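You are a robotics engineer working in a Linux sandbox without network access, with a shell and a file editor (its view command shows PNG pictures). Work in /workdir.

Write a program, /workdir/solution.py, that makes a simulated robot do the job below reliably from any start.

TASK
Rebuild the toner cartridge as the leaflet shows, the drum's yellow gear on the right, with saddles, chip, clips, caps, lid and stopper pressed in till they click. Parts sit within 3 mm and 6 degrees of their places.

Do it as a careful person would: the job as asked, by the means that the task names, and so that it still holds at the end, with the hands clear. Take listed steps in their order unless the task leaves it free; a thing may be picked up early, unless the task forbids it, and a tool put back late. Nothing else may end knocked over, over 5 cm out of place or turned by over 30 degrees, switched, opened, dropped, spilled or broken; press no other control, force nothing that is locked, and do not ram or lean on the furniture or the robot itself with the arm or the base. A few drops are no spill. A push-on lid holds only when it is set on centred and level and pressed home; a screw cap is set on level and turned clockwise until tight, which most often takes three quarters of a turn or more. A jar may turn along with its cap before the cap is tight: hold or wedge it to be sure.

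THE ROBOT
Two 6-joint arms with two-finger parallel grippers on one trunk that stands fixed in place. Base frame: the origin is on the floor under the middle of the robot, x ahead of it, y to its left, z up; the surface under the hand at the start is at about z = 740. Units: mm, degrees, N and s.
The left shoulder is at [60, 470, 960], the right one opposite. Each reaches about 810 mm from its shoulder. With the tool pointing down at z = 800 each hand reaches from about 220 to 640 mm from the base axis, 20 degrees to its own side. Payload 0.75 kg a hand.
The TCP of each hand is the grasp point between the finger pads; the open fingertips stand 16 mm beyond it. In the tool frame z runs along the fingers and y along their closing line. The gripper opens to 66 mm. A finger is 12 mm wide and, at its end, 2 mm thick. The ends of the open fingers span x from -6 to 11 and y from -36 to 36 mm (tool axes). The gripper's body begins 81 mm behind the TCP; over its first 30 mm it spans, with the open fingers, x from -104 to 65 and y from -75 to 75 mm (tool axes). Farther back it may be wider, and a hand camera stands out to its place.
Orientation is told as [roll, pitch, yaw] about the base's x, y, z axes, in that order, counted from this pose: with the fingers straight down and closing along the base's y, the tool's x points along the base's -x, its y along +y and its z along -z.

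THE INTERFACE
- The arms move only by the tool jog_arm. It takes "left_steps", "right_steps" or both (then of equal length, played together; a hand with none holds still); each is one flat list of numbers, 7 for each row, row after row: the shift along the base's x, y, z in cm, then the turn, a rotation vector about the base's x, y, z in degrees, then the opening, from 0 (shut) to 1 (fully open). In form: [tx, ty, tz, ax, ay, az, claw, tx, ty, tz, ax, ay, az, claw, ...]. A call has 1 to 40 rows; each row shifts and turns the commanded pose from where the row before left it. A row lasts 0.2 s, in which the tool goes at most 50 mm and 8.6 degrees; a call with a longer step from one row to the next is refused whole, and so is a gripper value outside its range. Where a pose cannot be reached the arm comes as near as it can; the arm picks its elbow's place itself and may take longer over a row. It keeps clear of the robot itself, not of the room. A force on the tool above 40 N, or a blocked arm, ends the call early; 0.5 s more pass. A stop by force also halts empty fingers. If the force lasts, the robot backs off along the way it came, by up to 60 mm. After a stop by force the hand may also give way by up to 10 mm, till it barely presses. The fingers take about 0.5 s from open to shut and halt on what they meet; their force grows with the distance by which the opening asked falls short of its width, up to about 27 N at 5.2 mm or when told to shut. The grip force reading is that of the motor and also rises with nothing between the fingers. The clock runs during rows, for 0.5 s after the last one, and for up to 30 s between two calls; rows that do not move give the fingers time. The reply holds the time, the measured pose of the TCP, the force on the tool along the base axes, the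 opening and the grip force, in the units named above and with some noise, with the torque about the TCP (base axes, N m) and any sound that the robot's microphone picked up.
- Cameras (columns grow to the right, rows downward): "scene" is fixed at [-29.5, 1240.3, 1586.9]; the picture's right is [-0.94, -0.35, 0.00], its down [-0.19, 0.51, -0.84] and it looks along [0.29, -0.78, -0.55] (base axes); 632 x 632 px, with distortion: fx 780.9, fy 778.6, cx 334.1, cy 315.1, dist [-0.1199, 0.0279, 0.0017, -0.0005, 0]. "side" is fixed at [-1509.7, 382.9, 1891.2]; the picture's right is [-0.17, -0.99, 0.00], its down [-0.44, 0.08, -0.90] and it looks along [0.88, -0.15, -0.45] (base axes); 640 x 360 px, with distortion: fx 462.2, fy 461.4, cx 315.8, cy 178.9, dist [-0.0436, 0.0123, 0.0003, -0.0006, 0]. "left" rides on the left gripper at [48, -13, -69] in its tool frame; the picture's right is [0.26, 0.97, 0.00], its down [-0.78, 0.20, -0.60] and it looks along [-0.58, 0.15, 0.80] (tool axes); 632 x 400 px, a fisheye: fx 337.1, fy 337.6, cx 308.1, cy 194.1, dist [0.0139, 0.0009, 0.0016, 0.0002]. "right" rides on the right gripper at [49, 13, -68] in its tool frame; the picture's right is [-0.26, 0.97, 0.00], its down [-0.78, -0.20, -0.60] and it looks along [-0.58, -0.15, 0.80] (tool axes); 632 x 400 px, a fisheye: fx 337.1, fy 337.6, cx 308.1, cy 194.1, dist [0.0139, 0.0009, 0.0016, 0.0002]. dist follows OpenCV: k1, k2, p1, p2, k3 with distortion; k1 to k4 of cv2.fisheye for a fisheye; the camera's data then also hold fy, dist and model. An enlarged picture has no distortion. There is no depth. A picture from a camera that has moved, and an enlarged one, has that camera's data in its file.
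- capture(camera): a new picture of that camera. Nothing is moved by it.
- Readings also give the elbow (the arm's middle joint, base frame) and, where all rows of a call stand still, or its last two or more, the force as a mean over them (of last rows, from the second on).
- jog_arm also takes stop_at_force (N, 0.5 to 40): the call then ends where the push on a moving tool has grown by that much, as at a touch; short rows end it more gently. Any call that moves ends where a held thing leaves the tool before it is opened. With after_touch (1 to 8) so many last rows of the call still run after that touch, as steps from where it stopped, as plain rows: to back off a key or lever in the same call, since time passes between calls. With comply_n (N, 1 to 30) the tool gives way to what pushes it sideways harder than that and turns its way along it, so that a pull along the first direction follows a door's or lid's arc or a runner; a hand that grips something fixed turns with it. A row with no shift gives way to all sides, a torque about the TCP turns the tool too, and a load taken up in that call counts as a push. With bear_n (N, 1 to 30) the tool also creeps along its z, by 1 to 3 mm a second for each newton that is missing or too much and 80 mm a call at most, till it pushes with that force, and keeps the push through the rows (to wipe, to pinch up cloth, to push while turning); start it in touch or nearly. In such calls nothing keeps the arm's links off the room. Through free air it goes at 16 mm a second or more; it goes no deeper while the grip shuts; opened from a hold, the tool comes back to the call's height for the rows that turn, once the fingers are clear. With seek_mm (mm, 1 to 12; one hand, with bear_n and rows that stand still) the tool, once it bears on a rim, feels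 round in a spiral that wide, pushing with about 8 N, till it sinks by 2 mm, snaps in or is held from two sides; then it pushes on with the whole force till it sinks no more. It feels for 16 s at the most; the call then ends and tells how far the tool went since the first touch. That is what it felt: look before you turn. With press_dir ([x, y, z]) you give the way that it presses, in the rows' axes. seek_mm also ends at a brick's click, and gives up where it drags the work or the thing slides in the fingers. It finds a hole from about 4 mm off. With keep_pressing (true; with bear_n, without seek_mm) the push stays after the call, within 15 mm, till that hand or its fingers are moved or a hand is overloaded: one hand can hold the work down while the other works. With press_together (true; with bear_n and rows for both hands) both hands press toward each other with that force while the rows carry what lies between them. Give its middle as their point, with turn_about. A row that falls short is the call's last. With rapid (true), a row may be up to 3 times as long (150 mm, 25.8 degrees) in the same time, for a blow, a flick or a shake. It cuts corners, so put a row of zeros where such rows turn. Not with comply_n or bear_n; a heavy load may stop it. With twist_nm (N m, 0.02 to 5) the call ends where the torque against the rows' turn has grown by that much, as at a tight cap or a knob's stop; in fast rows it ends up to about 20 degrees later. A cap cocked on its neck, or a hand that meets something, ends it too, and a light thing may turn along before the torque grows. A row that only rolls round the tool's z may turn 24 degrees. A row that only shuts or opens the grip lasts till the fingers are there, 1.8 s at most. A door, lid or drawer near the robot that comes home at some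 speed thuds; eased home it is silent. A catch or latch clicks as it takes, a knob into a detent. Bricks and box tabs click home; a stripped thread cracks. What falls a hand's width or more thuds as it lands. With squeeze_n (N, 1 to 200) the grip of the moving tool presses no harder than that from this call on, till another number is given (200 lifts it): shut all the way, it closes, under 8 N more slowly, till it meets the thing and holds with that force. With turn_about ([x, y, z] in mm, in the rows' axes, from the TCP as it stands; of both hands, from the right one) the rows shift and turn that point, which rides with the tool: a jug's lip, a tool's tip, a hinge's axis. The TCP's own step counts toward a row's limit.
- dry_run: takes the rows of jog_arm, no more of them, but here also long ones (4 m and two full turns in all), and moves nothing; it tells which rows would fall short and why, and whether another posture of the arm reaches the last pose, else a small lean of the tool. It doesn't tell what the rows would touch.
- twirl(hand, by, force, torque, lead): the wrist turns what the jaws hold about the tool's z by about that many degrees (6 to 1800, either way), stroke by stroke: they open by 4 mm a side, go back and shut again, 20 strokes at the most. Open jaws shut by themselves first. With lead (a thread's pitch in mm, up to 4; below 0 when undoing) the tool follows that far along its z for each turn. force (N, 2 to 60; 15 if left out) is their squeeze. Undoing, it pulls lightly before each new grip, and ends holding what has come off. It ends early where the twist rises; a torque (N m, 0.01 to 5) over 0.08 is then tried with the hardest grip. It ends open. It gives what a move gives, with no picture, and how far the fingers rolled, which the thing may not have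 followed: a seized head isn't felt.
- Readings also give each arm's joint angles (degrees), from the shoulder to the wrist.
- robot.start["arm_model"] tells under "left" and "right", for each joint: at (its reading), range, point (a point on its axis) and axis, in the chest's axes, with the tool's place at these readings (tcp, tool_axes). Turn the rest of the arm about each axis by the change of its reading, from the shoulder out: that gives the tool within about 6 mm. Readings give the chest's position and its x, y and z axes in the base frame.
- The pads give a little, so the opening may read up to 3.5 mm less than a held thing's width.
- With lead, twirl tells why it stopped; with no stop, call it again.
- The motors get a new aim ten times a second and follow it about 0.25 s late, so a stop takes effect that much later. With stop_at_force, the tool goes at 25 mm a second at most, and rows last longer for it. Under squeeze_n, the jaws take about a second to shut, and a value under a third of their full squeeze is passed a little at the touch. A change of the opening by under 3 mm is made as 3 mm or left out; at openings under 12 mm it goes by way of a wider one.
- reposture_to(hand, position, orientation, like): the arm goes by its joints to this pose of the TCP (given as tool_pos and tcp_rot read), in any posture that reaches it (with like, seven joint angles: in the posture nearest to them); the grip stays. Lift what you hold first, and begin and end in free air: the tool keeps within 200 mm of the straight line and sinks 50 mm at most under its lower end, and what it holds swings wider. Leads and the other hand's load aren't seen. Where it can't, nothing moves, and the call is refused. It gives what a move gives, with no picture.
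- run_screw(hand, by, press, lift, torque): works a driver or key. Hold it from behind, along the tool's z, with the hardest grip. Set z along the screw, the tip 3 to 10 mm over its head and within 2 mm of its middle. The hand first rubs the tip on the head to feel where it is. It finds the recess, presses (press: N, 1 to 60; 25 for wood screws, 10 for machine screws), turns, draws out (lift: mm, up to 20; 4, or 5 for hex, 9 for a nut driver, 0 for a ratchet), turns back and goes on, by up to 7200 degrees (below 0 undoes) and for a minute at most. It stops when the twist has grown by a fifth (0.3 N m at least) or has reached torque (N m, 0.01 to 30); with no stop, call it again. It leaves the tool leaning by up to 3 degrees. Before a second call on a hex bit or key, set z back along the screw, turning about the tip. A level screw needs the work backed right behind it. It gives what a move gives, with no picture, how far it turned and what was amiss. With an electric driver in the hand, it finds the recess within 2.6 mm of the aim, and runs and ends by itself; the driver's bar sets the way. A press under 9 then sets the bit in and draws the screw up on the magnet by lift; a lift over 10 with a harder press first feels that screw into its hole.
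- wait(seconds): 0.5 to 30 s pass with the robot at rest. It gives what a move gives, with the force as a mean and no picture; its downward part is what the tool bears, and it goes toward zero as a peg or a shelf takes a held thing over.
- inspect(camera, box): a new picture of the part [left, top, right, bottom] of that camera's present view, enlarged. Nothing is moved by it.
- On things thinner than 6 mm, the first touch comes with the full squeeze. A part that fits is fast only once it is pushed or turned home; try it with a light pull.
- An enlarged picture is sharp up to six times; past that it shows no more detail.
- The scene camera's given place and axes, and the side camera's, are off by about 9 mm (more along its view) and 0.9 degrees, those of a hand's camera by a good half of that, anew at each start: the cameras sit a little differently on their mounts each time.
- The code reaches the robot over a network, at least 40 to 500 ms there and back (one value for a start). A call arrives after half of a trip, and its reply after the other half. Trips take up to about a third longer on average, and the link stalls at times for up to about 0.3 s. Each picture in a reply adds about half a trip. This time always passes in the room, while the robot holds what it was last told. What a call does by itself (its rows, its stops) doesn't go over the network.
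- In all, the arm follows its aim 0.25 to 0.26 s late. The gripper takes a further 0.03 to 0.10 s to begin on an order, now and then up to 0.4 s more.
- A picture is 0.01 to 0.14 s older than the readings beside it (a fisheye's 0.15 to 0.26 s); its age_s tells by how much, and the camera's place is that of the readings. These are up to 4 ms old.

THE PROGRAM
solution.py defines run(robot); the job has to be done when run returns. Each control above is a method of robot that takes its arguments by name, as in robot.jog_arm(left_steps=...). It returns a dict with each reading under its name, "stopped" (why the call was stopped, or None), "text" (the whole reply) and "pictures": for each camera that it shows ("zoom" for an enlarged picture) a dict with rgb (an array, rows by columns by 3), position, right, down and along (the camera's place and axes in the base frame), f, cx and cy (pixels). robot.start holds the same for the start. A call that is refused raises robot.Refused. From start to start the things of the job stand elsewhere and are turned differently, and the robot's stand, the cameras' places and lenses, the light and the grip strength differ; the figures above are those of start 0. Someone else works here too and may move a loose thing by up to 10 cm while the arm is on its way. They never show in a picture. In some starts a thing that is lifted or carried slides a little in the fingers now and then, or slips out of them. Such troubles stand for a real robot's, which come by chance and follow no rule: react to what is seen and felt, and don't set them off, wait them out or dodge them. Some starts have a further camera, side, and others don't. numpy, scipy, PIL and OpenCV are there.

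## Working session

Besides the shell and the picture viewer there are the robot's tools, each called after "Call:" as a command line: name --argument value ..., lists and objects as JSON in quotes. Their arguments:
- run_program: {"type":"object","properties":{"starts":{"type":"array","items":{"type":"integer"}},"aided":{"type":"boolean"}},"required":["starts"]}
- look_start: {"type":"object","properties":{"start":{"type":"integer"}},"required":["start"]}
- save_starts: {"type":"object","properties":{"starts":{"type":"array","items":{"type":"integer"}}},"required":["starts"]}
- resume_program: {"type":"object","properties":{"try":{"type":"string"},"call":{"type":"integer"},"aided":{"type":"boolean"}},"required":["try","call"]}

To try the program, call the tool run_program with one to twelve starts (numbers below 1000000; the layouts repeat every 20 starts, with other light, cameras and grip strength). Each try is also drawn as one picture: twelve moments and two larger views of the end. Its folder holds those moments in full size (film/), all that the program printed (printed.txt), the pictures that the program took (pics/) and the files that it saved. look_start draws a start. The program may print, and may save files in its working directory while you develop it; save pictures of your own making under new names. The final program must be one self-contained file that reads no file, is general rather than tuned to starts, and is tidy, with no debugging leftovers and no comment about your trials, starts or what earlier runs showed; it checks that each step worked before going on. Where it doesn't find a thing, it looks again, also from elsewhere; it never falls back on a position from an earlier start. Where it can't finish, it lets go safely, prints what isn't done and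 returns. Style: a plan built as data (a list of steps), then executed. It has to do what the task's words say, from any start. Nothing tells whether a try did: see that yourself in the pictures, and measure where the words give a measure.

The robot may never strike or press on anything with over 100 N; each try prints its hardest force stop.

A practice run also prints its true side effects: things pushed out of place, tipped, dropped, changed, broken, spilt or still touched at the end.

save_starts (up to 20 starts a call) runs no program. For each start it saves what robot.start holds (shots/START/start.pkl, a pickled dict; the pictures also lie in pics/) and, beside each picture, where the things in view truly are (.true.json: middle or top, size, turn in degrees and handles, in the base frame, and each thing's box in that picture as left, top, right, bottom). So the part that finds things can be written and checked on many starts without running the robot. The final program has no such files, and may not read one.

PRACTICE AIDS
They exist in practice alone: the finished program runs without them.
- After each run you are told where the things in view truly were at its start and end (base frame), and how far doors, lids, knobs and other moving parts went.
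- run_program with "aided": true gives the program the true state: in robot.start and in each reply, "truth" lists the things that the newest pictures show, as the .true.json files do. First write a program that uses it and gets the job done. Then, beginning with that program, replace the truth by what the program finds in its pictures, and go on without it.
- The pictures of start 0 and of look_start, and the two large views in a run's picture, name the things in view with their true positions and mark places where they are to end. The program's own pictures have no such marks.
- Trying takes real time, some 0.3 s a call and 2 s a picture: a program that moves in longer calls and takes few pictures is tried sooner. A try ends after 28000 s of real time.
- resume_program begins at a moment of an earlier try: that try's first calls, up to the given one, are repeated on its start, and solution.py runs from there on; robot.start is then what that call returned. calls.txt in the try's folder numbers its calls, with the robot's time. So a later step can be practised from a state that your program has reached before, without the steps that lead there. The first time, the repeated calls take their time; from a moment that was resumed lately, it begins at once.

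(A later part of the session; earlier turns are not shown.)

```bash
cd /workdir; cat dev/src/80_hands* dev/src/90_plan*; cat dev/t8.py dev/mk.sh dev/devlog.py dev/show.sh dev/ed.py
```

```text
# ---------------------------------------------------------------- taking, leaving and fitting

TIP = np.array([[3, 0, 14.0]])
# Where beside its seat, as the pictures have it, a part is tried in turn.
TRIES = [(0, 0), (0, 0), (1, 0), (-1, 0), (0, 1), (0, -1)]


class Hands(Planner):
    """The rig, able to move things."""

    def grip(self, arm, opening):
        arm.opening = opening
        arm.play(STILL * 3)

    def room(self, part, tool, width):
        """How wide the fingers may open round a part there."""
        around = self.obstacles([part])
        return min(FULL_GAP, width + next((play for play in (12, 9, 7, 5) if not touches(fingers(tool, width + play), around, 1)), 3.5))

    def move(self, arm, goal, pace=8.0):
        arm.follow(arm.line(arm.tool, goal, pace))

    def close_in(self, arm, goal, way):
        """Go on along the way to the goal; returns how far short of it the fingertips stay."""
        def short():
            return (apply(goal, TIP) - apply(arm.tool, TIP))[0] @ way

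        arm.advance(way * short())
        if 1 < short() < 3:
            arm.advance(way * short())
        LOG('    close in', short(), (apply(arm.tool, TIP) - apply(goal, TIP))[0], SAID(arm.reply))
        return short()

    def take(self, part, transfer):
        """Close the hand on a part, after a last look at it from just above."""
        arm, grasp, planned = transfer.arm, transfer.grasp, part.pose
        self.park(arm.twin)
        arm.opening = self.room(part, planned @ grasp, transfer.width)
        self.travel(arm, planned @ grasp @ shift(-Z * BACK))
        if not self.recognise(part, self.shoot(arm, bounds(part.solid, planned, 12)), 6, anyhow=False):
            raise Trouble('the %s is not where it was' % part.name)
        goal = part.pose @ grasp
        LOG('  take', part.name, arm.hand, arm.opening, step_between(planned @ grasp, goal))
        arm.approach(goal @ shift(-Z * 20), goal[:3, 2], TIP, 0.9)
        if self.close_in(arm, goal, goal[:3, 2]) > 3:
            arm.relax()
            self.move(arm, goal @ shift(-Z * BACK))
            raise Trouble('the fingers met something beside the %s' % part.name)
        self.grip(arm, 0)
        LOG('    gripped', arm.gap, transfer.width, step_between(goal, arm.tool))
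        if not transfer.width - 3.5 < arm.gap < transfer.width + 2:
            self.release(arm, part, transfer.width)
            raise Trouble('the fingers missed the %s' % part.name)
        arm.held, arm.grasp = part, grasp @ shift((inv(goal) @ arm.tool)[:3, 3] * (1, 0, 1))

    def release(self, arm, part, width):
        self.things()
        arm.held = None
        self.grip(arm, self.room(part, arm.tool, width))
        self.move(arm, arm.tool @ shift(-Z * 15), 4)
        self.move(arm, arm.tool @ shift(Z * (15 - BACK)))

    def lift(self, arm):
        self.move(arm, shift(Z * LIFT) @ arm.tool, 6)
        self.things()
        part = arm.held
        self.find_in_hand(arm, [self.shoot(arm, bounds(part.solid, part.pose, 8))])

    def find_in_hand(self, arm, shots):
        """See how the held part sits between the fingers."""
        part, tool = arm.held, arm.tool
        expected = tool @ inv(arm.grasp)
        pose, found = fit(part.solid, expected, shots, (2.5, 0.7, 1.5, 1.5, 4, 1.5), 3, axes=tool[:3, :3])
        LOG('    in hand', part.name, found, step_between(inv(tool) @ expected @ shift(part.solid.middle), inv(tool) @ pose @ shift(part.solid.middle)), arm.gap)
        DUMP('hand', [(part.name, shot, expected, pose) for shot in shots])
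        if found < 0.35:
            raise Trouble('the %s cannot be made out in the hand' % part.name)
        arm.grasp = inv(pose) @ tool

    def put_down(self, part, transfer):
        arm = transfer.arm
        self.travel(arm, shift(Z * LIFT) @ transfer.end @ arm.grasp)
        self.things()
        self.find_in_hand(arm, [self.shoot(arm, bounds(part.solid, part.pose, 8))])
        goal = transfer.end @ arm.grasp
        arm.approach(shift(Z * 9) @ goal, -Z, TIP, 3)
        self.close_in(arm, shift(-Z * 1.0) @ goal, -Z)
        self.release(arm, part, transfer.width)
        part.pose = shift(*(part.middle - apply(transfer.end, part.solid.middle))[:2], 0) @ transfer.end

    def shell_seen(self, shot):
        """The shell's pose as a shot has it."""
        solid, pose = self.shell.solid, self.shell.pose
        guesses = [pose] + slide(solid, [moved_about(pose, self.shell.middle, np.r_[0, 0, 0, Z * a]) for a in (-1.5, 0, 1.5)], shot, 10)[:2]
        fits = [fit(solid, guess, [shot], (4, 4, 0.7, 0.2, 0.2, 1), 2.5) for guess in guesses]
        seen, found = fits[np.argmax([found for _, found in fits] + np.eye(len(fits))[0] * 0.03)]
        LOG('    shell', found, np.array([f for _, f in fits]), step_between(pose, seen))
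        DUMP('shell', ('shell', shot, pose, seen))
        if found < 0.3:
            raise Trouble('the shell is not where it was')
        return seen

    def watch(self, part, eyes):
        """Shots of a part at the shell from these arms. The first tells the shell's pose, and the rest are set by it."""
        self.things()
        shots = [self.shoot(eye, bounds(part.solid, part.pose, 14 if part.kind.long else 36)) for eye in eyes]
        seen = [self.shell_seen(shot) for shot in shots]
        for shot, pose in zip(shots, seen):
            shot.camera = seen[0] @ inv(pose) @ shot.camera
        self.shell.pose = seen[0]
        return shots

    def observer(self, arm, part):
        """Bring the other arm's camera to watch the part; a list of that arm, if it can."""
        self.things()
        own = unit(part.middle - (arm.tool @ arm.mount)[:3, 3])

        def alike(other, poses):
            return 2 * (unit(part.middle - (poses @ other.mount)[:, :3, 3]) @ own) ** 2

        ends = part.solid.skin[np.abs(part.solid.skin[:, 0]) > 85] if part.kind.long else part.solid.skin
        top = apply(part.pose, thinned(ends, 24))
        other = self.face([arm.twin], top, (260, 320) if part.kind.long else (170, 230, 290), (15, 30, 45), [part], alike, 0.8)
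        LOG('    observer', other is not None)
        return [other] if other else []

    def insert(self, part, transfer):
        """Bring the held part to its seat, press it home if it is one that clicks, and let go."""
        arm, seat = transfer.arm, shift(-Z * part.drop) @ inv(self.place) @ transfer.end
        ends = np.array([part.solid.middle + X * k * (part.solid.high[0] if part.kind.long else 0) for k in (-1, 1)])

        def above(height, aside=(0, 0)):
            return self.shell.pose @ shift(*aside, height) @ seat @ arm.grasp

        def miss():
            return apply(inv(self.shell.pose) @ arm.tool @ inv(arm.grasp), ends) - apply(seat, ends)

        self.travel(arm, above(LIFT + part.drop))
        self.find_in_hand(arm, self.watch(part, [arm]))
        self.move(arm, above(part.entry + 11), 6)
        eyes = [arm] + self.observer(arm, part)
        for aside in TRIES:
            self.find_in_hand(arm, self.watch(part, eyes))
            arm.approach(above(part.entry + 3.5, aside), -Z, apply(inv(arm.grasp), ends), 0.8 if part.kind.long else 0.6)
            lead, arm.clicked = arm.aim - arm.angles, False
            arm.advance(-Z * (miss()[:, 2].mean() - (part.entry - 3 if part.clicks else part.drop - 0.5)))
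            LOG('  down', aside, miss().ravel(), SAID(arm.reply))
            if part.clicks:
                self.press(arm, lead, miss)
                if not arm.clicked and miss()[:, 2].max() < part.entry - 2.5:
                    self.press(arm, self.grip_higher(arm, transfer.width), miss)
            else:
                if miss()[:, 2].mean() > part.drop + 1:
                    arm.advance(-Z * min(miss()[:, 2].mean() - part.drop, 4))
                    LOG('  more', miss().ravel())
                arm.relax()
                self.find_in_hand(arm, self.watch(part, eyes))
                LOG('  rests', miss().ravel())
            if arm.clicked if part.clicks else miss()[:, 2].max() < (part.entry + part.drop) / 2:
                break
            self.move(arm, shift(Z * (part.entry + 11 - miss()[:, 2].min())) @ arm.tool, 4)
        else:
            raise Trouble('the %s does not go into its place' % part.name)
        self.shell.pose = self.shell.pose @ shift(*miss().mean(0)[:2] * part.clicks, 0)
        self.release(arm, part, transfer.width)
        part.pose = self.shell.pose @ seat
        shots = self.watch(part, eyes)
        pose, found = fit(part.solid, self.shell.pose @ seat, shots, (2, 2, 2, 3, 3, 3), 3)
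        LOG('  seated', found, step_between(seat, inv(self.shell.pose) @ pose))
        DUMP('seated', [(part.name, shot, self.shell.pose @ seat, pose) for shot in shots])
        self.merge(part)

    def merge(self, part):
        part.fitted = True
        self.shell.solid = Solid(self.shell.solid.pieces + [p._replace(a=apply(part.seat, p.a), b=apply(part.seat, p.b))
                                                            for p in part.solid.pieces], 1.5)

    def grip_higher(self, arm, width):
        """Take a part that stands in its place anew, a little higher up. Returns the joints' lead downward."""
        self.things()
        part, tool = arm.held, arm.tool
        self.grip(arm, self.room(part, tool, width))
        arm.approach(shift(Z * 3) @ tool, -Z, TIP, 1.0)
        lead = arm.aim - arm.angles
        self.grip(arm, 0)
        arm.grasp = inv(part.pose) @ arm.tool
        LOG('    higher', step_between(tool, arm.tool), arm.gap)
        return lead

    def press(self, arm, lead, miss):
        """Push the held part straight down, ever harder till it clicks, and ease off."""
        contact, part = arm.tool, arm.held
        for force in range(4, 37, 4):
            if arm.clicked:
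                break
            self.things()
            level = shift(Z * (arm.tool - contact)[2, 3]) @ contact
            arm.command([arm.solve(level) + lead + arm.yielding(part.middle, -Z * force)] * 3)
            LOG('    press', force, miss().ravel()[:6 if part.kind.long else 3], np.array(arm.reply[arm.hand + '_contact_force']), arm.gap, SAID(arm.reply))
        arm.relax()
        LOG('    eased', miss().ravel(), SAID(arm.reply))

    def carry(self, part, direct=True):
        """Make the next transfer of a part on its way to its seat."""
        transfer = self.next_transfer(part, direct)
        self.take(part, transfer)
        self.lift(transfer.arm)
        (self.insert if transfer.final else self.put_down)(part, transfer)

    def position_shell(self):
        """Slide the shell to where both arms reach it, after clearing its way."""
        shell, self.place = self.shell, self.workplace()
        LOG('workplace', shell.pose[:3, 3], self.place[:3, 3])
        if self.place is shell.pose:
            return
        for part in self.parts:
            if not part.fitted and touches([part.body], self.track(self.place), 10):
                self.carry(part, direct=False)
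        around = self.obstacles([shell])
        start, end = (Stand(self.arms, shell.kind, pose, around + [Body(shell.solid, pose)]) for pose in (shell.pose, self.place))
        _, chain = cheapest_chain(start, [], end, True)
        if not chain:
            raise Trouble('no grasp slides the shell')
        transfer = self.transfer_of(shell.kind, chain)
        self.take(shell, transfer)
        self.move(transfer.arm, self.place @ transfer.grasp, 6)
        self.release(transfer.arm, shell, transfer.width)
        self.find_shell()
        self.place = shell.pose

    def install(self, part):
        self.position_shell()
        while not part.fitted:
            self.carry(part)
        self.find_shell()
# ---------------------------------------------------------------- the job

def leaflet():
    """The parts in the leaflet's order: kind, seat in the shell, height of entry, and whether it clicks."""
    return [
        Part('chip', (-69.85, -69.05, 4), 8, clicks=True),
        Part('white saddle', (-108, -27.95, 4), 5, clicks=True),
        Part('blue saddle', (108, -27.95, 4), 5, clicks=True),
        Part('charge roller', (0, -27.95, 16.5), 8.5),
        Part('developer roller', (0, 4.15, 27), 20),
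        Part('drum', (0, -16.9, 32), 20, drop=5),
        Part('auger', (0, 39.2, 16), 19, drop=6),
        Part('lid', (0, 38.7, 27), 5, clicks=True),
        Part('wiper', (0, -48.5, 29.8), 11.2),
        Part('stopper', (85, 38.7, 30), 6, clicks=True),
        Part('cap', (-127.5, -8.35, 40), 7, clicks=True),
        Part('cap', (127.5, -8.35, 40), 7, clicks=True),
        Part('clip', (-112, -48.5, 31.8), 9.2, clicks=True),
        Part('clip', (112, -48.5, 31.8), 9.2, clicks=True),
        Part('cover', (0, -8.35, 44.8), 8.2),
    ]
def run(robot):
    t = time.process_time(); robot = Counted(robot)
    r, first = RESTORE(Hands, robot, zlib.decompress(base64.b85decode(BLOB))) if BLOB else (Hands(robot, leaflet()), 0)
    def cal():
        for k in range(3):
            try: return r.calibrate()
            except Trouble as e: LOG('TROUBLE', e)
    steps = [cal, r.survey, r.position_shell] + [lambda p=p: r.install(p) for p in r.parts]
    try:
        for k in range(first, min(len(steps), LAST + 1)):
            steps[k](); SAVE(r, k + 1)
        for a in r.arms: r.park(a)
    except Exception: LOG(traceback.format_exc()[-700:]); print(traceback.format_exc()[-300:])
    LOG('cpu', time.process_time() - t)
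#!/bin/bash
# mk.sh LAST [run step]: dev build that ends after step LAST, resumed from the state saved in that run before that step
cd /workdir; python3 - "$@" <<'PY'
import sys,glob,zlib,base64,re
a=sys.argv[1:]; blob=b''
if len(a)>1:
    d=glob.glob('runs/%s*'%a[1])[0]; c=int(re.search(r'\[(\d+)\] STATE %s\n'%a[2],open(d+'/log.txt').read()).group(1)); print('resume',d,'call',c)
    blob=base64.b85encode(zlib.compress(open(d+'/state%04d.pkl'%c,'rb').read()))
open('dev/blob.py','w').write('LAST = %s\nBLOB = %r\n'%(a[0],blob))
PY
dev/build.sh dev/devlog.py dev/blob.py ${MAIN:-dev/t8.py}
import pickle, time, traceback, os
np.set_printoptions(precision=2, suppress=True, linewidth=220)
CALLS = [0]
def LOG(*a):
    with open('log.txt', 'a') as f: print('[%d]' % CALLS[0], *[round(float(x), 2) if isinstance(x, (float, np.floating)) else x for x in a], file=f)
def _plain(o):
    if isinstance(o, View):
        names = {id(k.solid): n for n, k in KINDS.items()}; names.update({id(globals()[n]): n for n in ('FINGER', 'PALM', 'UPPER_LINK', 'FORE_LINK')})
        return dict(shot=True, lens={k: (cv2.imencode('.png', v)[1] if k == 'rgb' else v) for k, v in o.lens.items()}, camera=o.camera, screens=[(names.get(id(b.solid)) or len(b.solid.pieces), b.pose, b.margin) for b in o.screens])
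    return [_plain(x) for x in o] if isinstance(o, (list, tuple)) else o
def DUMP(tag, o):
    with open('dump.pkl', 'ab') as f: pickle.dump((tag, CALLS[0], _plain(o)), f)
class Counted:
    def __init__(s, robot): s.r = robot; s.start = robot.start; s.Refused = robot.Refused
    def __getattr__(s, name):
        def call(**k):
            CALLS[0] += 1
            return getattr(s.r, name)(**k)
        return call
def SAID(reply): return [l for l in reply['text'].split('\n') if not l.startswith(('left', 'right', 'time_s', 'chest', 'head'))]
import io, zlib, base64
def _statics():
    d = {('kind', n): k for n, k in KINDS.items()}; d.update({('solid', n): k.solid for n, k in KINDS.items()}); d['unknown'] = UNKNOWN.solid
    return d
def SAVE(rig, step):
    ids = {id(v): k for k, v in _statics().items()}; ids[id(rig.robot)] = 'robot'
    class P(pickle.Pickler):
        def persistent_id(s, o):
            if id(o) in ids: return ids[id(o)]
            if isinstance(o, Solid): return ('pieces', [tuple(p) for p in o.pieces])
            if isinstance(o, np.ndarray) and o.ndim == 3 and o.dtype == 'u1': return ('zeros', o.shape)
    plain = dict(rig={k: v for k, v in vars(rig).items() if k not in ('arms', 'parts', 'shell', 'rack', 'background')}, background=[tuple(b) for b in rig.background],
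                 arms=[{k: v for k, v in vars(a).items() if k not in ('twin', 'held', 'reply')} for a in rig.arms], parts=[(p.pose, p.fitted) for p in [rig.shell, rig.rack, *rig.parts]], step=step, calls=CALLS[0])
    b = io.BytesIO(); P(b).dump(plain); open('state%04d.pkl' % CALLS[0], 'wb').write(b.getvalue()); LOG('STATE', step)
def RESTORE(cls, robot, blob):
    class U(pickle.Unpickler):
        def persistent_load(s, k):
            if k == 'robot': return robot
            if k[0] == 'pieces': return Solid([Piece(*p) for p in k[1]], 200)
            if k[0] == 'zeros': return np.zeros(k[1], 'u1')
            return _statics()[k]
    s = U(io.BytesIO(blob)).load(); start = robot.start
    robot.start = dict(pictures=dict(left=None, right=None), **{h + k: v for h in ('left', 'right') for k, v in (('_tcp_rot', [0, 0, 0]), ('_tool_pos', [300, 0, 900]), ('_finger_gap', 66))})
    rig = cls(robot, leaflet()); vars(rig).update(s['rig']); rig.background = [Body(*b) for b in s['background']]
    for a, v in zip(rig.arms, s['arms']): vars(a).update(v)
    for p, (pose, fitted) in zip([rig.shell, rig.rack, *rig.parts], s['parts']): p.pose, p.fitted = pose, fitted
    for p in rig.parts:
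        if p.fitted: rig.shell.solid = rig.shell.solid; PIECES = rig.shell.solid.pieces + [q._replace(a=apply(p.seat, q.a), b=apply(p.seat, q.b)) for q in p.solid.pieces]; rig.shell.solid = type('S', (), dict(pieces=PIECES))
    if any(p.fitted for p in rig.parts): rig.shell.solid = Solid(rig.shell.solid.pieces, 1.5)
    for a, v in zip(rig.arms, s['arms']):
        if v.get('aim') is None: a.aim = a.angles
    CALLS[0] = s['calls']; return rig, s['step']
#!/bin/bash
# show.sh RUN [grep -v pattern]
cd /workdir; cat runs/$1*/log.txt | grep -v 'File\|~~' | grep -v "${2:-@@@}" | sed 's/  */ /g; s/\[ /[/g' | cut -c1-190
import glob
def _f(f): return glob.glob('/workdir/dev/src/'+f+'*')[0]
def sub(f,a,b):
    f=_f(f); s=open(f).read(); assert s.count(a)==1,(f,a,s.count(a)); open(f,'w').write(s.replace(a,b))
def redef(f,name,text):
    """replace the def/class called name (with its body) by text"""
    import re
    f=_f(f); L=open(f).read().split('\n'); idx=[i for i,l in enumerate(L) if re.match(r'\s*(def|class) '+name+r'\b',l)]; assert len(idx)==1,(name,idx)
    i=idx[0]; ind=len(L[i])-len(L[i].lstrip()); j=i+1
    while j<len(L) and (not L[j].strip() or len(L[j])-len(L[j].lstrip())>ind): j+=1
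    while not L[j-1].strip(): j-=1
    new=text.strip('\n').split('\n') if text.strip() else []
    open(f,'w').write('\n'.join(L[:i]+new+L[j+(0 if new else 1):]))
```

```bash
cd /workdir; cat dev/lib.py dev/vd.py dev/build.sh; ls; ls runs 2>/dev/null | tail -5
```

```text
import glob as _g, os as _o
for _f in sorted(_g.glob('/workdir/dev/src/*.py')): exec(compile(open(_f).read(),_f,'exec'))
import json,pickle,glob,time,sys
from PIL import Image, ImageDraw
np.set_printoptions(precision=2,suppress=True,linewidth=170)
def LOG(*a): print(*[round(float(x),2) if isinstance(x,(float,np.floating)) else x for x in a])
def survey_shots(run): return [Shot(l,c,[Body(FINGER,p,m) for p,m in sc]) for l,c,sc in pickle.load(open(f'/workdir/runs/{run}/survey.pkl','rb'))]
def truth(start): return json.load(open(f'/workdir/shots/{start%20}/pics/000_scene.true.json'))['things']
def mosaic(shots,h=742,res=2.0):
    g=np.mgrid[850:150:-res,700:-700:-res]; P=np.c_[g.reshape(2,-1).T,np.full(g[0].size,h)]; acc=0;W=1e-9
    for s in shots:
        w=(s.sees(P)*(300/np.linalg.norm(P-s.eye,axis=1))**16).reshape(g[0].shape)[...,None]
        acc=acc+w*cv2.remap(s.lens['rgb'],s.project(P).reshape(*g[0].shape,2).astype('f4'),None,1); W=W+w
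    return (acc/W).astype('u1')
def DUMP(*a): pass
@cache
def solid_named(n):
    if isinstance(n,str): return KINDS[n].solid if n in KINDS else globals()[n]
    P=KINDS['shell'].solid.pieces
    for p in leaflet():
        if len(P)<n: P=P+[q._replace(a=apply(p.seat,q.a),b=apply(p.seat,q.b)) for q in p.solid.pieces]
    return Solid(P,1.5)
def _rich(o):
    if isinstance(o,dict) and o.get('shot'):
        return Shot({k:(cv2.imdecode(v,1) if k=='rgb' else v) for k,v in o['lens'].items()},o['camera'],[Body(solid_named(n),p,m) for n,p,m in o['screens']])
    return [_rich(x) for x in o] if isinstance(o,list) else o
def dumps(run,tag=None):
    with open(glob.glob(f'/workdir/runs/{run}*')[0]+'/dump.pkl','rb') as f:
        while True:
            try: t,c,o=pickle.load(f)
            except EOFError: return
            if tag is None or t in tag.split('|'): yield t,c,_rich(o)
def draw(shot,items,size=420,gamma=.7,text=''):
    a=((shot.lens['rgb']/255.)**gamma*255).astype('u1'); k=size/a.shape[1]; a=cv2.resize(a,None,fx=k,fy=k,interpolation=cv2.INTER_AREA)
    for n,(S,T) in enumerate(items):
        if T is None: continue
        p,_=shot.edges(S,T,1500)
        if len(p):
            for x,y in (shot.project(apply(T,p))+.5)*k-.5: cv2.circle(a,(int(x*16),int(y*16)),8,[(255,0,0),(0,255,255),(255,0,255)][n%3],-1,cv2.LINE_AA,4)
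    cv2.putText(a,text,(3,14),0,.45,(255,0,255)); return np.pad(a,((0,size-a.shape[0]),(0,0),(0,0)))
def sheet(ims,cols=4):
    ims=list(ims)
    while len(ims)%cols: ims.append(ims[0]*0)
    Image.fromarray(np.concatenate([np.concatenate(ims[k:k+cols],1) for k in range(0,len(ims),cols)])).save('/workdir/dev/m.png')
NAME={'cartridge shell':'shell','toner auger':'auger','imaging drum':'drum','drum wiper':'wiper','drum cover':'cover','white roller saddle':'white saddle','blue roller saddle':'blue saddle','wiper clip':'clip','bearing cap':'cap','counter chip':'chip','hopper lid':'lid','hopper stopper':'stopper'}
def sub(f,a,b):
    f=glob.glob('/workdir/dev/src/'+f+'*')[0]; s=open(f).read(); assert s.count(a)==1,(f,a,s.count(a)); open(f,'w').write(s.replace(a,b))
exec(open('/workdir/dev/lib.py').read())
run,tags,lo,hi=sys.argv[1],sys.argv[2],int(sys.argv[3]),int(sys.argv[4])
ims=[]
for t,c,o in dumps(run,tags):
    if lo<=c<=hi:
        for it in (o if isinstance(o[0],list) else [o]):
            n,shot,a,b=it[:4]
            ims.append(draw(shot,[(max((x.solid for x in shot.screens),key=lambda S:len(S.pieces)) if n=='shell' else KINDS[n].solid,b)] if len(sys.argv)<6 else [],text='%d %s %s'%(c,t,n)))
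sheet(ims[:16])
#!/bin/bash
# build.sh [extra files]: concatenates the sources into solution.py
cd /workdir; python3 - "$@" <<'PY'
import glob,sys
open('solution.py','w').write('\n\n\n'.join(open(f).read().strip('\n') for f in sorted(glob.glob('dev/src/*.py'))+sys.argv[1:])+'\n')
PY
python3 -m py_compile solution.py && wc -l solution.py; rm -rf __pycache__
dev
pics
runs
shots
solution.py
start0
030_start16
031_start16
032_start16
033_start16
034_start16
```

```bash
cd /workdir; dev/show.sh 031 | head -120
```

```text
[243] workplace [402.4 1.2 740. ] [402.4 1.2 740. ]
[243] plan white saddle 5.56 R(304,121,up0)45°w14=2.9 R(374,109,up2)45°w14=2.7
[248] recognise white saddle 0.82 0.56 [303.64 113.26 746.07] [1. 0. -0.] -82 [0.82 0.82]
[248] take white saddle right 21 [0.13 -0.61 0.05 0. -0.01 0.22]
[250] approach [3.2, 0.4] [0.07 0.33 0.27]
[251] close in -0.77 [-1.34 0.82 -0.39] []
[252] gripped 13.3 14 [-1.38 1.36 -0.14 -0.28 0.19 -0.38]
[254] in hand white saddle 0.92 [1.05 -0.16 0.43 -0.92 -0.34 2.27] 13.3
[257] shell 0.7 [0.7 0.69 0.7 ] [0.11 0.69 0.97 0.16 -0.02 -0.03]
[257] in hand white saddle 0.71 [0.05 0.01 0.07 -0.14 -1.1 -0. ] 13.3
[259] observer True
[261] shell 0.68 [0.68 0.68 0.67] [-0.03 -0.14 -0.13 0.04 0.05 0.14]
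[261] shell 0.67 [0.67 0.67 0.68] [-0.12 -0.46 -0.43 -0.11 0.02 -0.08]
[261] in hand white saddle 0.84 [0.53 0.09 -1.24 0.23 1.06 -0.38] 13.3
[266] approach [0.6, 1.0, 1.4, 1.2, 0.7] [-0.25 -0.64 -2.02]
[267] down (0, 0) [-0.04 -0.19 3.53 -0.04 -0.19 3.53] []
[268] press 4 [-0.87 -0.73 1.3 ] [-0.1 1.4 3.2] 13.3 []
[269] press 7 [-1.03 -0.78 1.23] [0.6 1.6 6. ] 13.3 []
[270] press 10 [-0.92 -0.77 1.03] [-4.2 -3.7 11.1] 13.3 []
[271] press 13 [-0.9 -0.73 0.91] [-3.4 -3.7 12.3] 13.3 []
[272] press 16 [-0.71 -0.48 -0.18] [0.6 1.4 15.8] 13.3 ['heard: snap']
[273] eased [-0.89 -0.88 0.81 -0.89 -0.88 0.81] []
[278] shell 0.66 [0.66 0.64 0.66] [-0.13 1.27 0.42 0.13 -0.02 0.3 ]
[278] shell 0.62 [0.62 0.62 0.35] [-0.57 0.8 -0.3 -0.11 0.02 0.19]
[278] seated 0.89 [-0.1 -0.01 0.03 0. 0.93 0.47]
[280] find shell 0.65 [-0.91 -0.64 0.66 -0.5 0.1 -0.06]
[280] STATE 5
[280] workplace [400.56 3.28 740. ] [400.56 3.28 740. ]
[280] plan blue saddle 3.72 L(275,41,up0)45°w14=1.7 L(373,-104,up2)45°w14=2.0
[285] recognise blue saddle 0.94 0.99 [282.13 44.81 746.28] [1. 0. 0.] -159 [0.94 0.94]
[285] take blue saddle left 26 [-0.15 0.09 0.28 0.01 -0.01 -0.85]
[287] approach [2.5, 0.6] [0.28 -0.29 0.79]
[288] close in -0.34 [0.21 -0.47 -0.5 ] []
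[289] gripped 13.0 14 [-0.65 -0.84 -0.79 0.01 0.18 -0.08]
[291] in hand blue saddle 0.93 [-0.24 0.25 -0.68 -0.11 -0.33 -0.04] 13.0
[295] shell 0.65 [0.65 0.65 0.65] [0.57 0.36 0.42 -0.07 -0.04 0.11]
[295] in hand blue saddle 0.88 [0.14 -0.19 -0.11 -0.1 0.06 0.33] 13.0
[297] observer True
[299] shell 0.74 [0.74 0.73 0.74] [-0.14 0.09 0.18 -0.02 -0.01 -0.05]
[299] shell 0.7 [0.7 0.69 0.7 ] [-0.81 -0.15 -0.17 0.04 0.06 0.11]
[299] in hand blue saddle 0.93 [-0.03 0.02 -0.02 0.06 -1.3 -0.07] 13.0
[301] approach [2.0, 0.6] [-0.64 0.05 0.29]
[302] down (0, 0) [-0.34 -0.49 3.63 -0.34 -0.49 3.63] []
[303] press 4 [-1.19 -0.89 1.17] [-5.3 5.6 6.3] 13.0 []
[304] press 7 [-0.41 -0.22 1.09] [-0.7 1.3 9.4] 13.0 []
[305] press 10 [-0.28 -0.06 0.94] [-1.6 0.8 12.9] 13.0 []
[306] press 13 [-0.31 -0.24 -0.01] [-2.7 1.5 15.1] 13.0 ['heard: snap']
[307] eased [-0.42 -0.41 0.27 -0.42 -0.41 0.27] []
[312] shell 0.71 [0.71 0.72 0.71] [-0.57 -0.86 0.09 0.01 -0.02 -0.42]
[312] shell 0.68 [0.68 0.7 0.68] [-1.11 -0.7 -0.14 0.01 0.07 -0.23]
[312] seated 0.93 [-0.06 0.03 -0.01 0.05 -0.04 0.56]
[315] find shell 0.65 [-0.43 -0.09 0.25 0.02 0.3 0. ]
[315] STATE 6
[315] workplace [399.58 3.2 740. ] [399.58 3.2 740. ]
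[315] plan charge roller 0.04 L(309,273,up2)0°w12=0.0 L(371,3,up2)0°w12=0.0
[318] recognise charge roller 0.94 0.94 [309.48 272.97 761.84] [-0. 0. 1.] -71 [0.94 0.94]
[318] take charge roller left 24 [0.47 -0.91 -0.06 -0. -0. -0.11]
[320] approach [1.2, 0.4] [-0.35 0.14 -1.14]
[321] close in 0.48 [-0.01 0.22 0.48] []
[322] gripped 10.8 12 [0.15 0.32 0.28 -0.03 0.12 0.42]
[324] in hand charge roller 1.0 [-0.01 0.24 0.06 0.03 0.03 0.26] 10.8
[328] shell 0.78 [0.78 0.77 0.58] [0.79 -0.02 1.07 -0.05 -0.01 -0.12]
[328] in hand charge roller 1.0 [-0. -0.02 -0.04 -0.01 0.2 -0.24] 10.8
[331] observer True
[333] shell 0.85 [0.85 0.83 0.78] [0.01 0.12 0.27 -0.02 0.01 -0.04]
[333] shell 0.78 [0.78 0.78 0.79] [0.08 0.49 -0.06 0.04 -0.01 0.18]
[333] in hand charge roller 0.92 [0.73 -0.13 -0.57 0. -0.69 0.07] 10.8
[336] approach [3.2, 2.8, 0.6] [0.31 -0.37 -0.75]
[337] down (0, 0) [0.53 0.52 1.05 0.53 0.16 1.05] []
[340] shell 0.72 [0.72 0.53 0.69] [-0.28 0.19 -0.42 0.04 0. 0.21]
[340] shell 0.83 [0.83 0.83 0.83] [-0.16 0.63 -0.09 0.05 -0.01 0.13]
[340] in hand charge roller 0.9 [0.23 -0.1 -0.5 0.12 0.1 -0.04] 10.8
[340] rests [-0. 0.12 2.14 -0. 0.46 2.77]
[345] shell 0.78 [0.78 0.49 0.75] [0.04 -0.21 0.13 -0.04 -0.02 -0.22]
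[345] shell 0.78 [0.78 0.78 0.79] [0.42 0.4 0.05 0.04 0.01 -0.03]
[345] seated 0.93 [0.19 0.21 -0.19 0.25 0.07 -0.13]
[347] find shell 0.69 [2.04 -1.27 0.8 -0.31 -0.2 0.21]
[347] STATE 7
[347] workplace [402.16 2. 740. ] [402.16 2. 740. ]
[347] plan developer roller 0.07 L(407,307,up2)7°w14=0.0 L(406,1,up2)8°w14=0.0
[352] recognise developer roller 0.94 0.89 [408.02 306.75 762.89] [0. -0. 1.] -72 [0.95 0.94]
[352] take developer roller left 26 [0.59 -0.3 -0.11 -0.01 -0. -0.09]
[353] approach [0.5] [-0.22 -0.39 -1.07]
[354] close in 0.23 [1.02 -1.67 -0.02] []
[355] gripped 13.0 14 [0.79 -1.16 -0.31 0.03 0.04 -0.02]
[357] in hand developer roller 1.0 [-0.06 0.23 0.15 0.04 -0.87 -0.08] 13.0
[361] shell 0.83 [0.42 0.38 0.83] [-2.22 1.56 0.96 -0.06 0.04 -0.16]
[361] in hand developer roller 0.94 [0.3 -0.06 -0.93 -0.03 1.63 -0.34] 13.0
[364] observer True
[366] shell 0.79 [0.79 0.79 0.79] [0.16 -0.3 -0.17 -0.01 -0.03 0.01]
[366] shell 0.77 [0.77 0.77 0.72] [-0.02 0.4 -0.39 0.12 0.06 0.09]
[366] in hand developer roller 0.75 [0.42 0.08 0.27 -0.09 -0.89 0.28] 13.0
[368] approach [0.9, 0.7] [-0.22 0.45 -0.14]
[369] down (0, 0) [0.8 0.08 1.95 0.81 0.61 0.85] []
[372] shell 0.76 [0.76 0.73 0.76] [0.98 -0.89 0.05 0. -0.04 -0.04]
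[372] shell 0.74 [0.74 0.74 0.74] [1.38 -0.74 -0.16 0.17 0.02 0.06]
[372] in hand developer roller 0.79 [-0.4 -0.22 0.28 -0.12 0.15 -0.01] 13.0
[372] rests [0.87 0.4 4.28 0.88 0.69 1.58]
[375] shell 0.84 [0.84 0.84 0.84] [0.23 -0.26 -0.14 -0.03 -0. -0.07]
[375] shell 0.79 [0.79 0.79 0.79] [0.24 -0.11 -0.17 0.09 0.05 0.04]
[375] in hand developer roller 0.79 [0.64 0.13 -0.05 0.04 -0.45 -0.33] 13.0
[378] approach [1.2, 1.3, 0.2] [0.06 0.17 0.6 ]
[379] down (0, 0) [1.03 0.79 1.54 1.03 -0.03 1.04] []
[382] shell 0.78 [0.78 0.78 0.75] [0.2 0.03 -0.03 -0.04 -0.02 -0.1 ]
[382] shell 0.75 [0.75 0.75 0.75] [0.39 0.39 -0.08 0.17 0.04 -0.02]
[382] in hand developer roller 0.79 [-0.58 -0.14 -0.04 -0.13 0.23 0.33] 13.0
[382] rests [0.8 0.23 3.34 0.8 0.61 2.4 ]
[385] shell 0.84 [0.84 0.84 0.83] [-0.09 -0.11 -0.03 0. -0.03 -0.01]
[385] shell 0.76 [0.76 0.76 0.39] [0.38 0.25 -0.16 0.12 0.04 0.11]
[385] in hand developer roller 0.84 [0.58 0.21 0.04 0.03 -0.36 -0.4 ] 13.0
[388] approach [2.3, 4.2, 0.7] [-0.13 -0.38 0.25]
[389] down (1, 0) [2.09 2.1 2.65 2.1 0.43 1.5 ] []
[392] shell 0.83 [0.79 0.8 0.83] [1.6 -1.24 0.08 -0.03 -0.01 0.04]
[392] shell 0.72 [0.39 0.72 0.72] [2.05 -1.06 0.12 0.2 0.01 -0.03]
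[392] in hand developer roller 0.79 [-0.71 -0.17 -0.08 -0.12 0.72 0.42] 13.0
[392] rests [0.85 0.32 4.93 0.9 0.78 0.23]
[395] shell 0.84 [0.84 0.33 0.84] [0.27 -0.24 -0.14 0.01 0. -0.08]
[395] shell 0.76 [0.76 0.76 0.44] [0.64 0. 0.11 0.14 0.01 -0.05]
[395] in hand developer roller 0.84 [0.67 0.12 0.08 0.04 -0.57 -0.3 ] 13.0
[397] approach [1.3, 0.7] [-0.28 0.55 -1.51]
```

```bash
cd /workdir; ls runs runs/034_start16 runs/034_start16/film; cat runs/034_start16/printed.txt | tail -30; du -sh runs; df -h /workdir
```

```text
runs:
002_start1
003_start0
004_start0
005_start0
006_start0
007_start16
008_start16
009_start16
010_start16
011_start16
011_start3
011_start5
012_start16
012_start3
012_start5
013_start16
014_start16
015_start16
016_start16
017_start16
018_start16
019_start16
020_start20
020_start22
020_start23
020_start27
020_start30
020_start31
020_start34
020_start38
021_start22
021_start34
021_start38
022_start16
022_start22
022_start34
023_start16
023_start22
023_start34
024_start16
025_start16
026_start16
027_start16
028_start16
029_start16
030_start16
031_start16
032_start16
033_start16
034_start16

runs/034_start16:
calls.txt
dump.pkl
film
film.png
log.txt
pics
printed.txt
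solution.py
state0676.pkl
state0711.pkl
state0760.pkl
state0813.pkl

runs/034_start16/film:
00_2142s.png
01_2261s.png
02_2261s.png
03_2380s.png
04_2380s.png
05_2511s.png
06_2511s.png
07_2646s.png
08_2646s.png
09_2793s.png
10_2793s.png
11_2797s.png
1.1G	runs
Filesystem      Size  Used Avail Use% Mounted on
/dev/vda        252G  2.7G   79G   4% /
```

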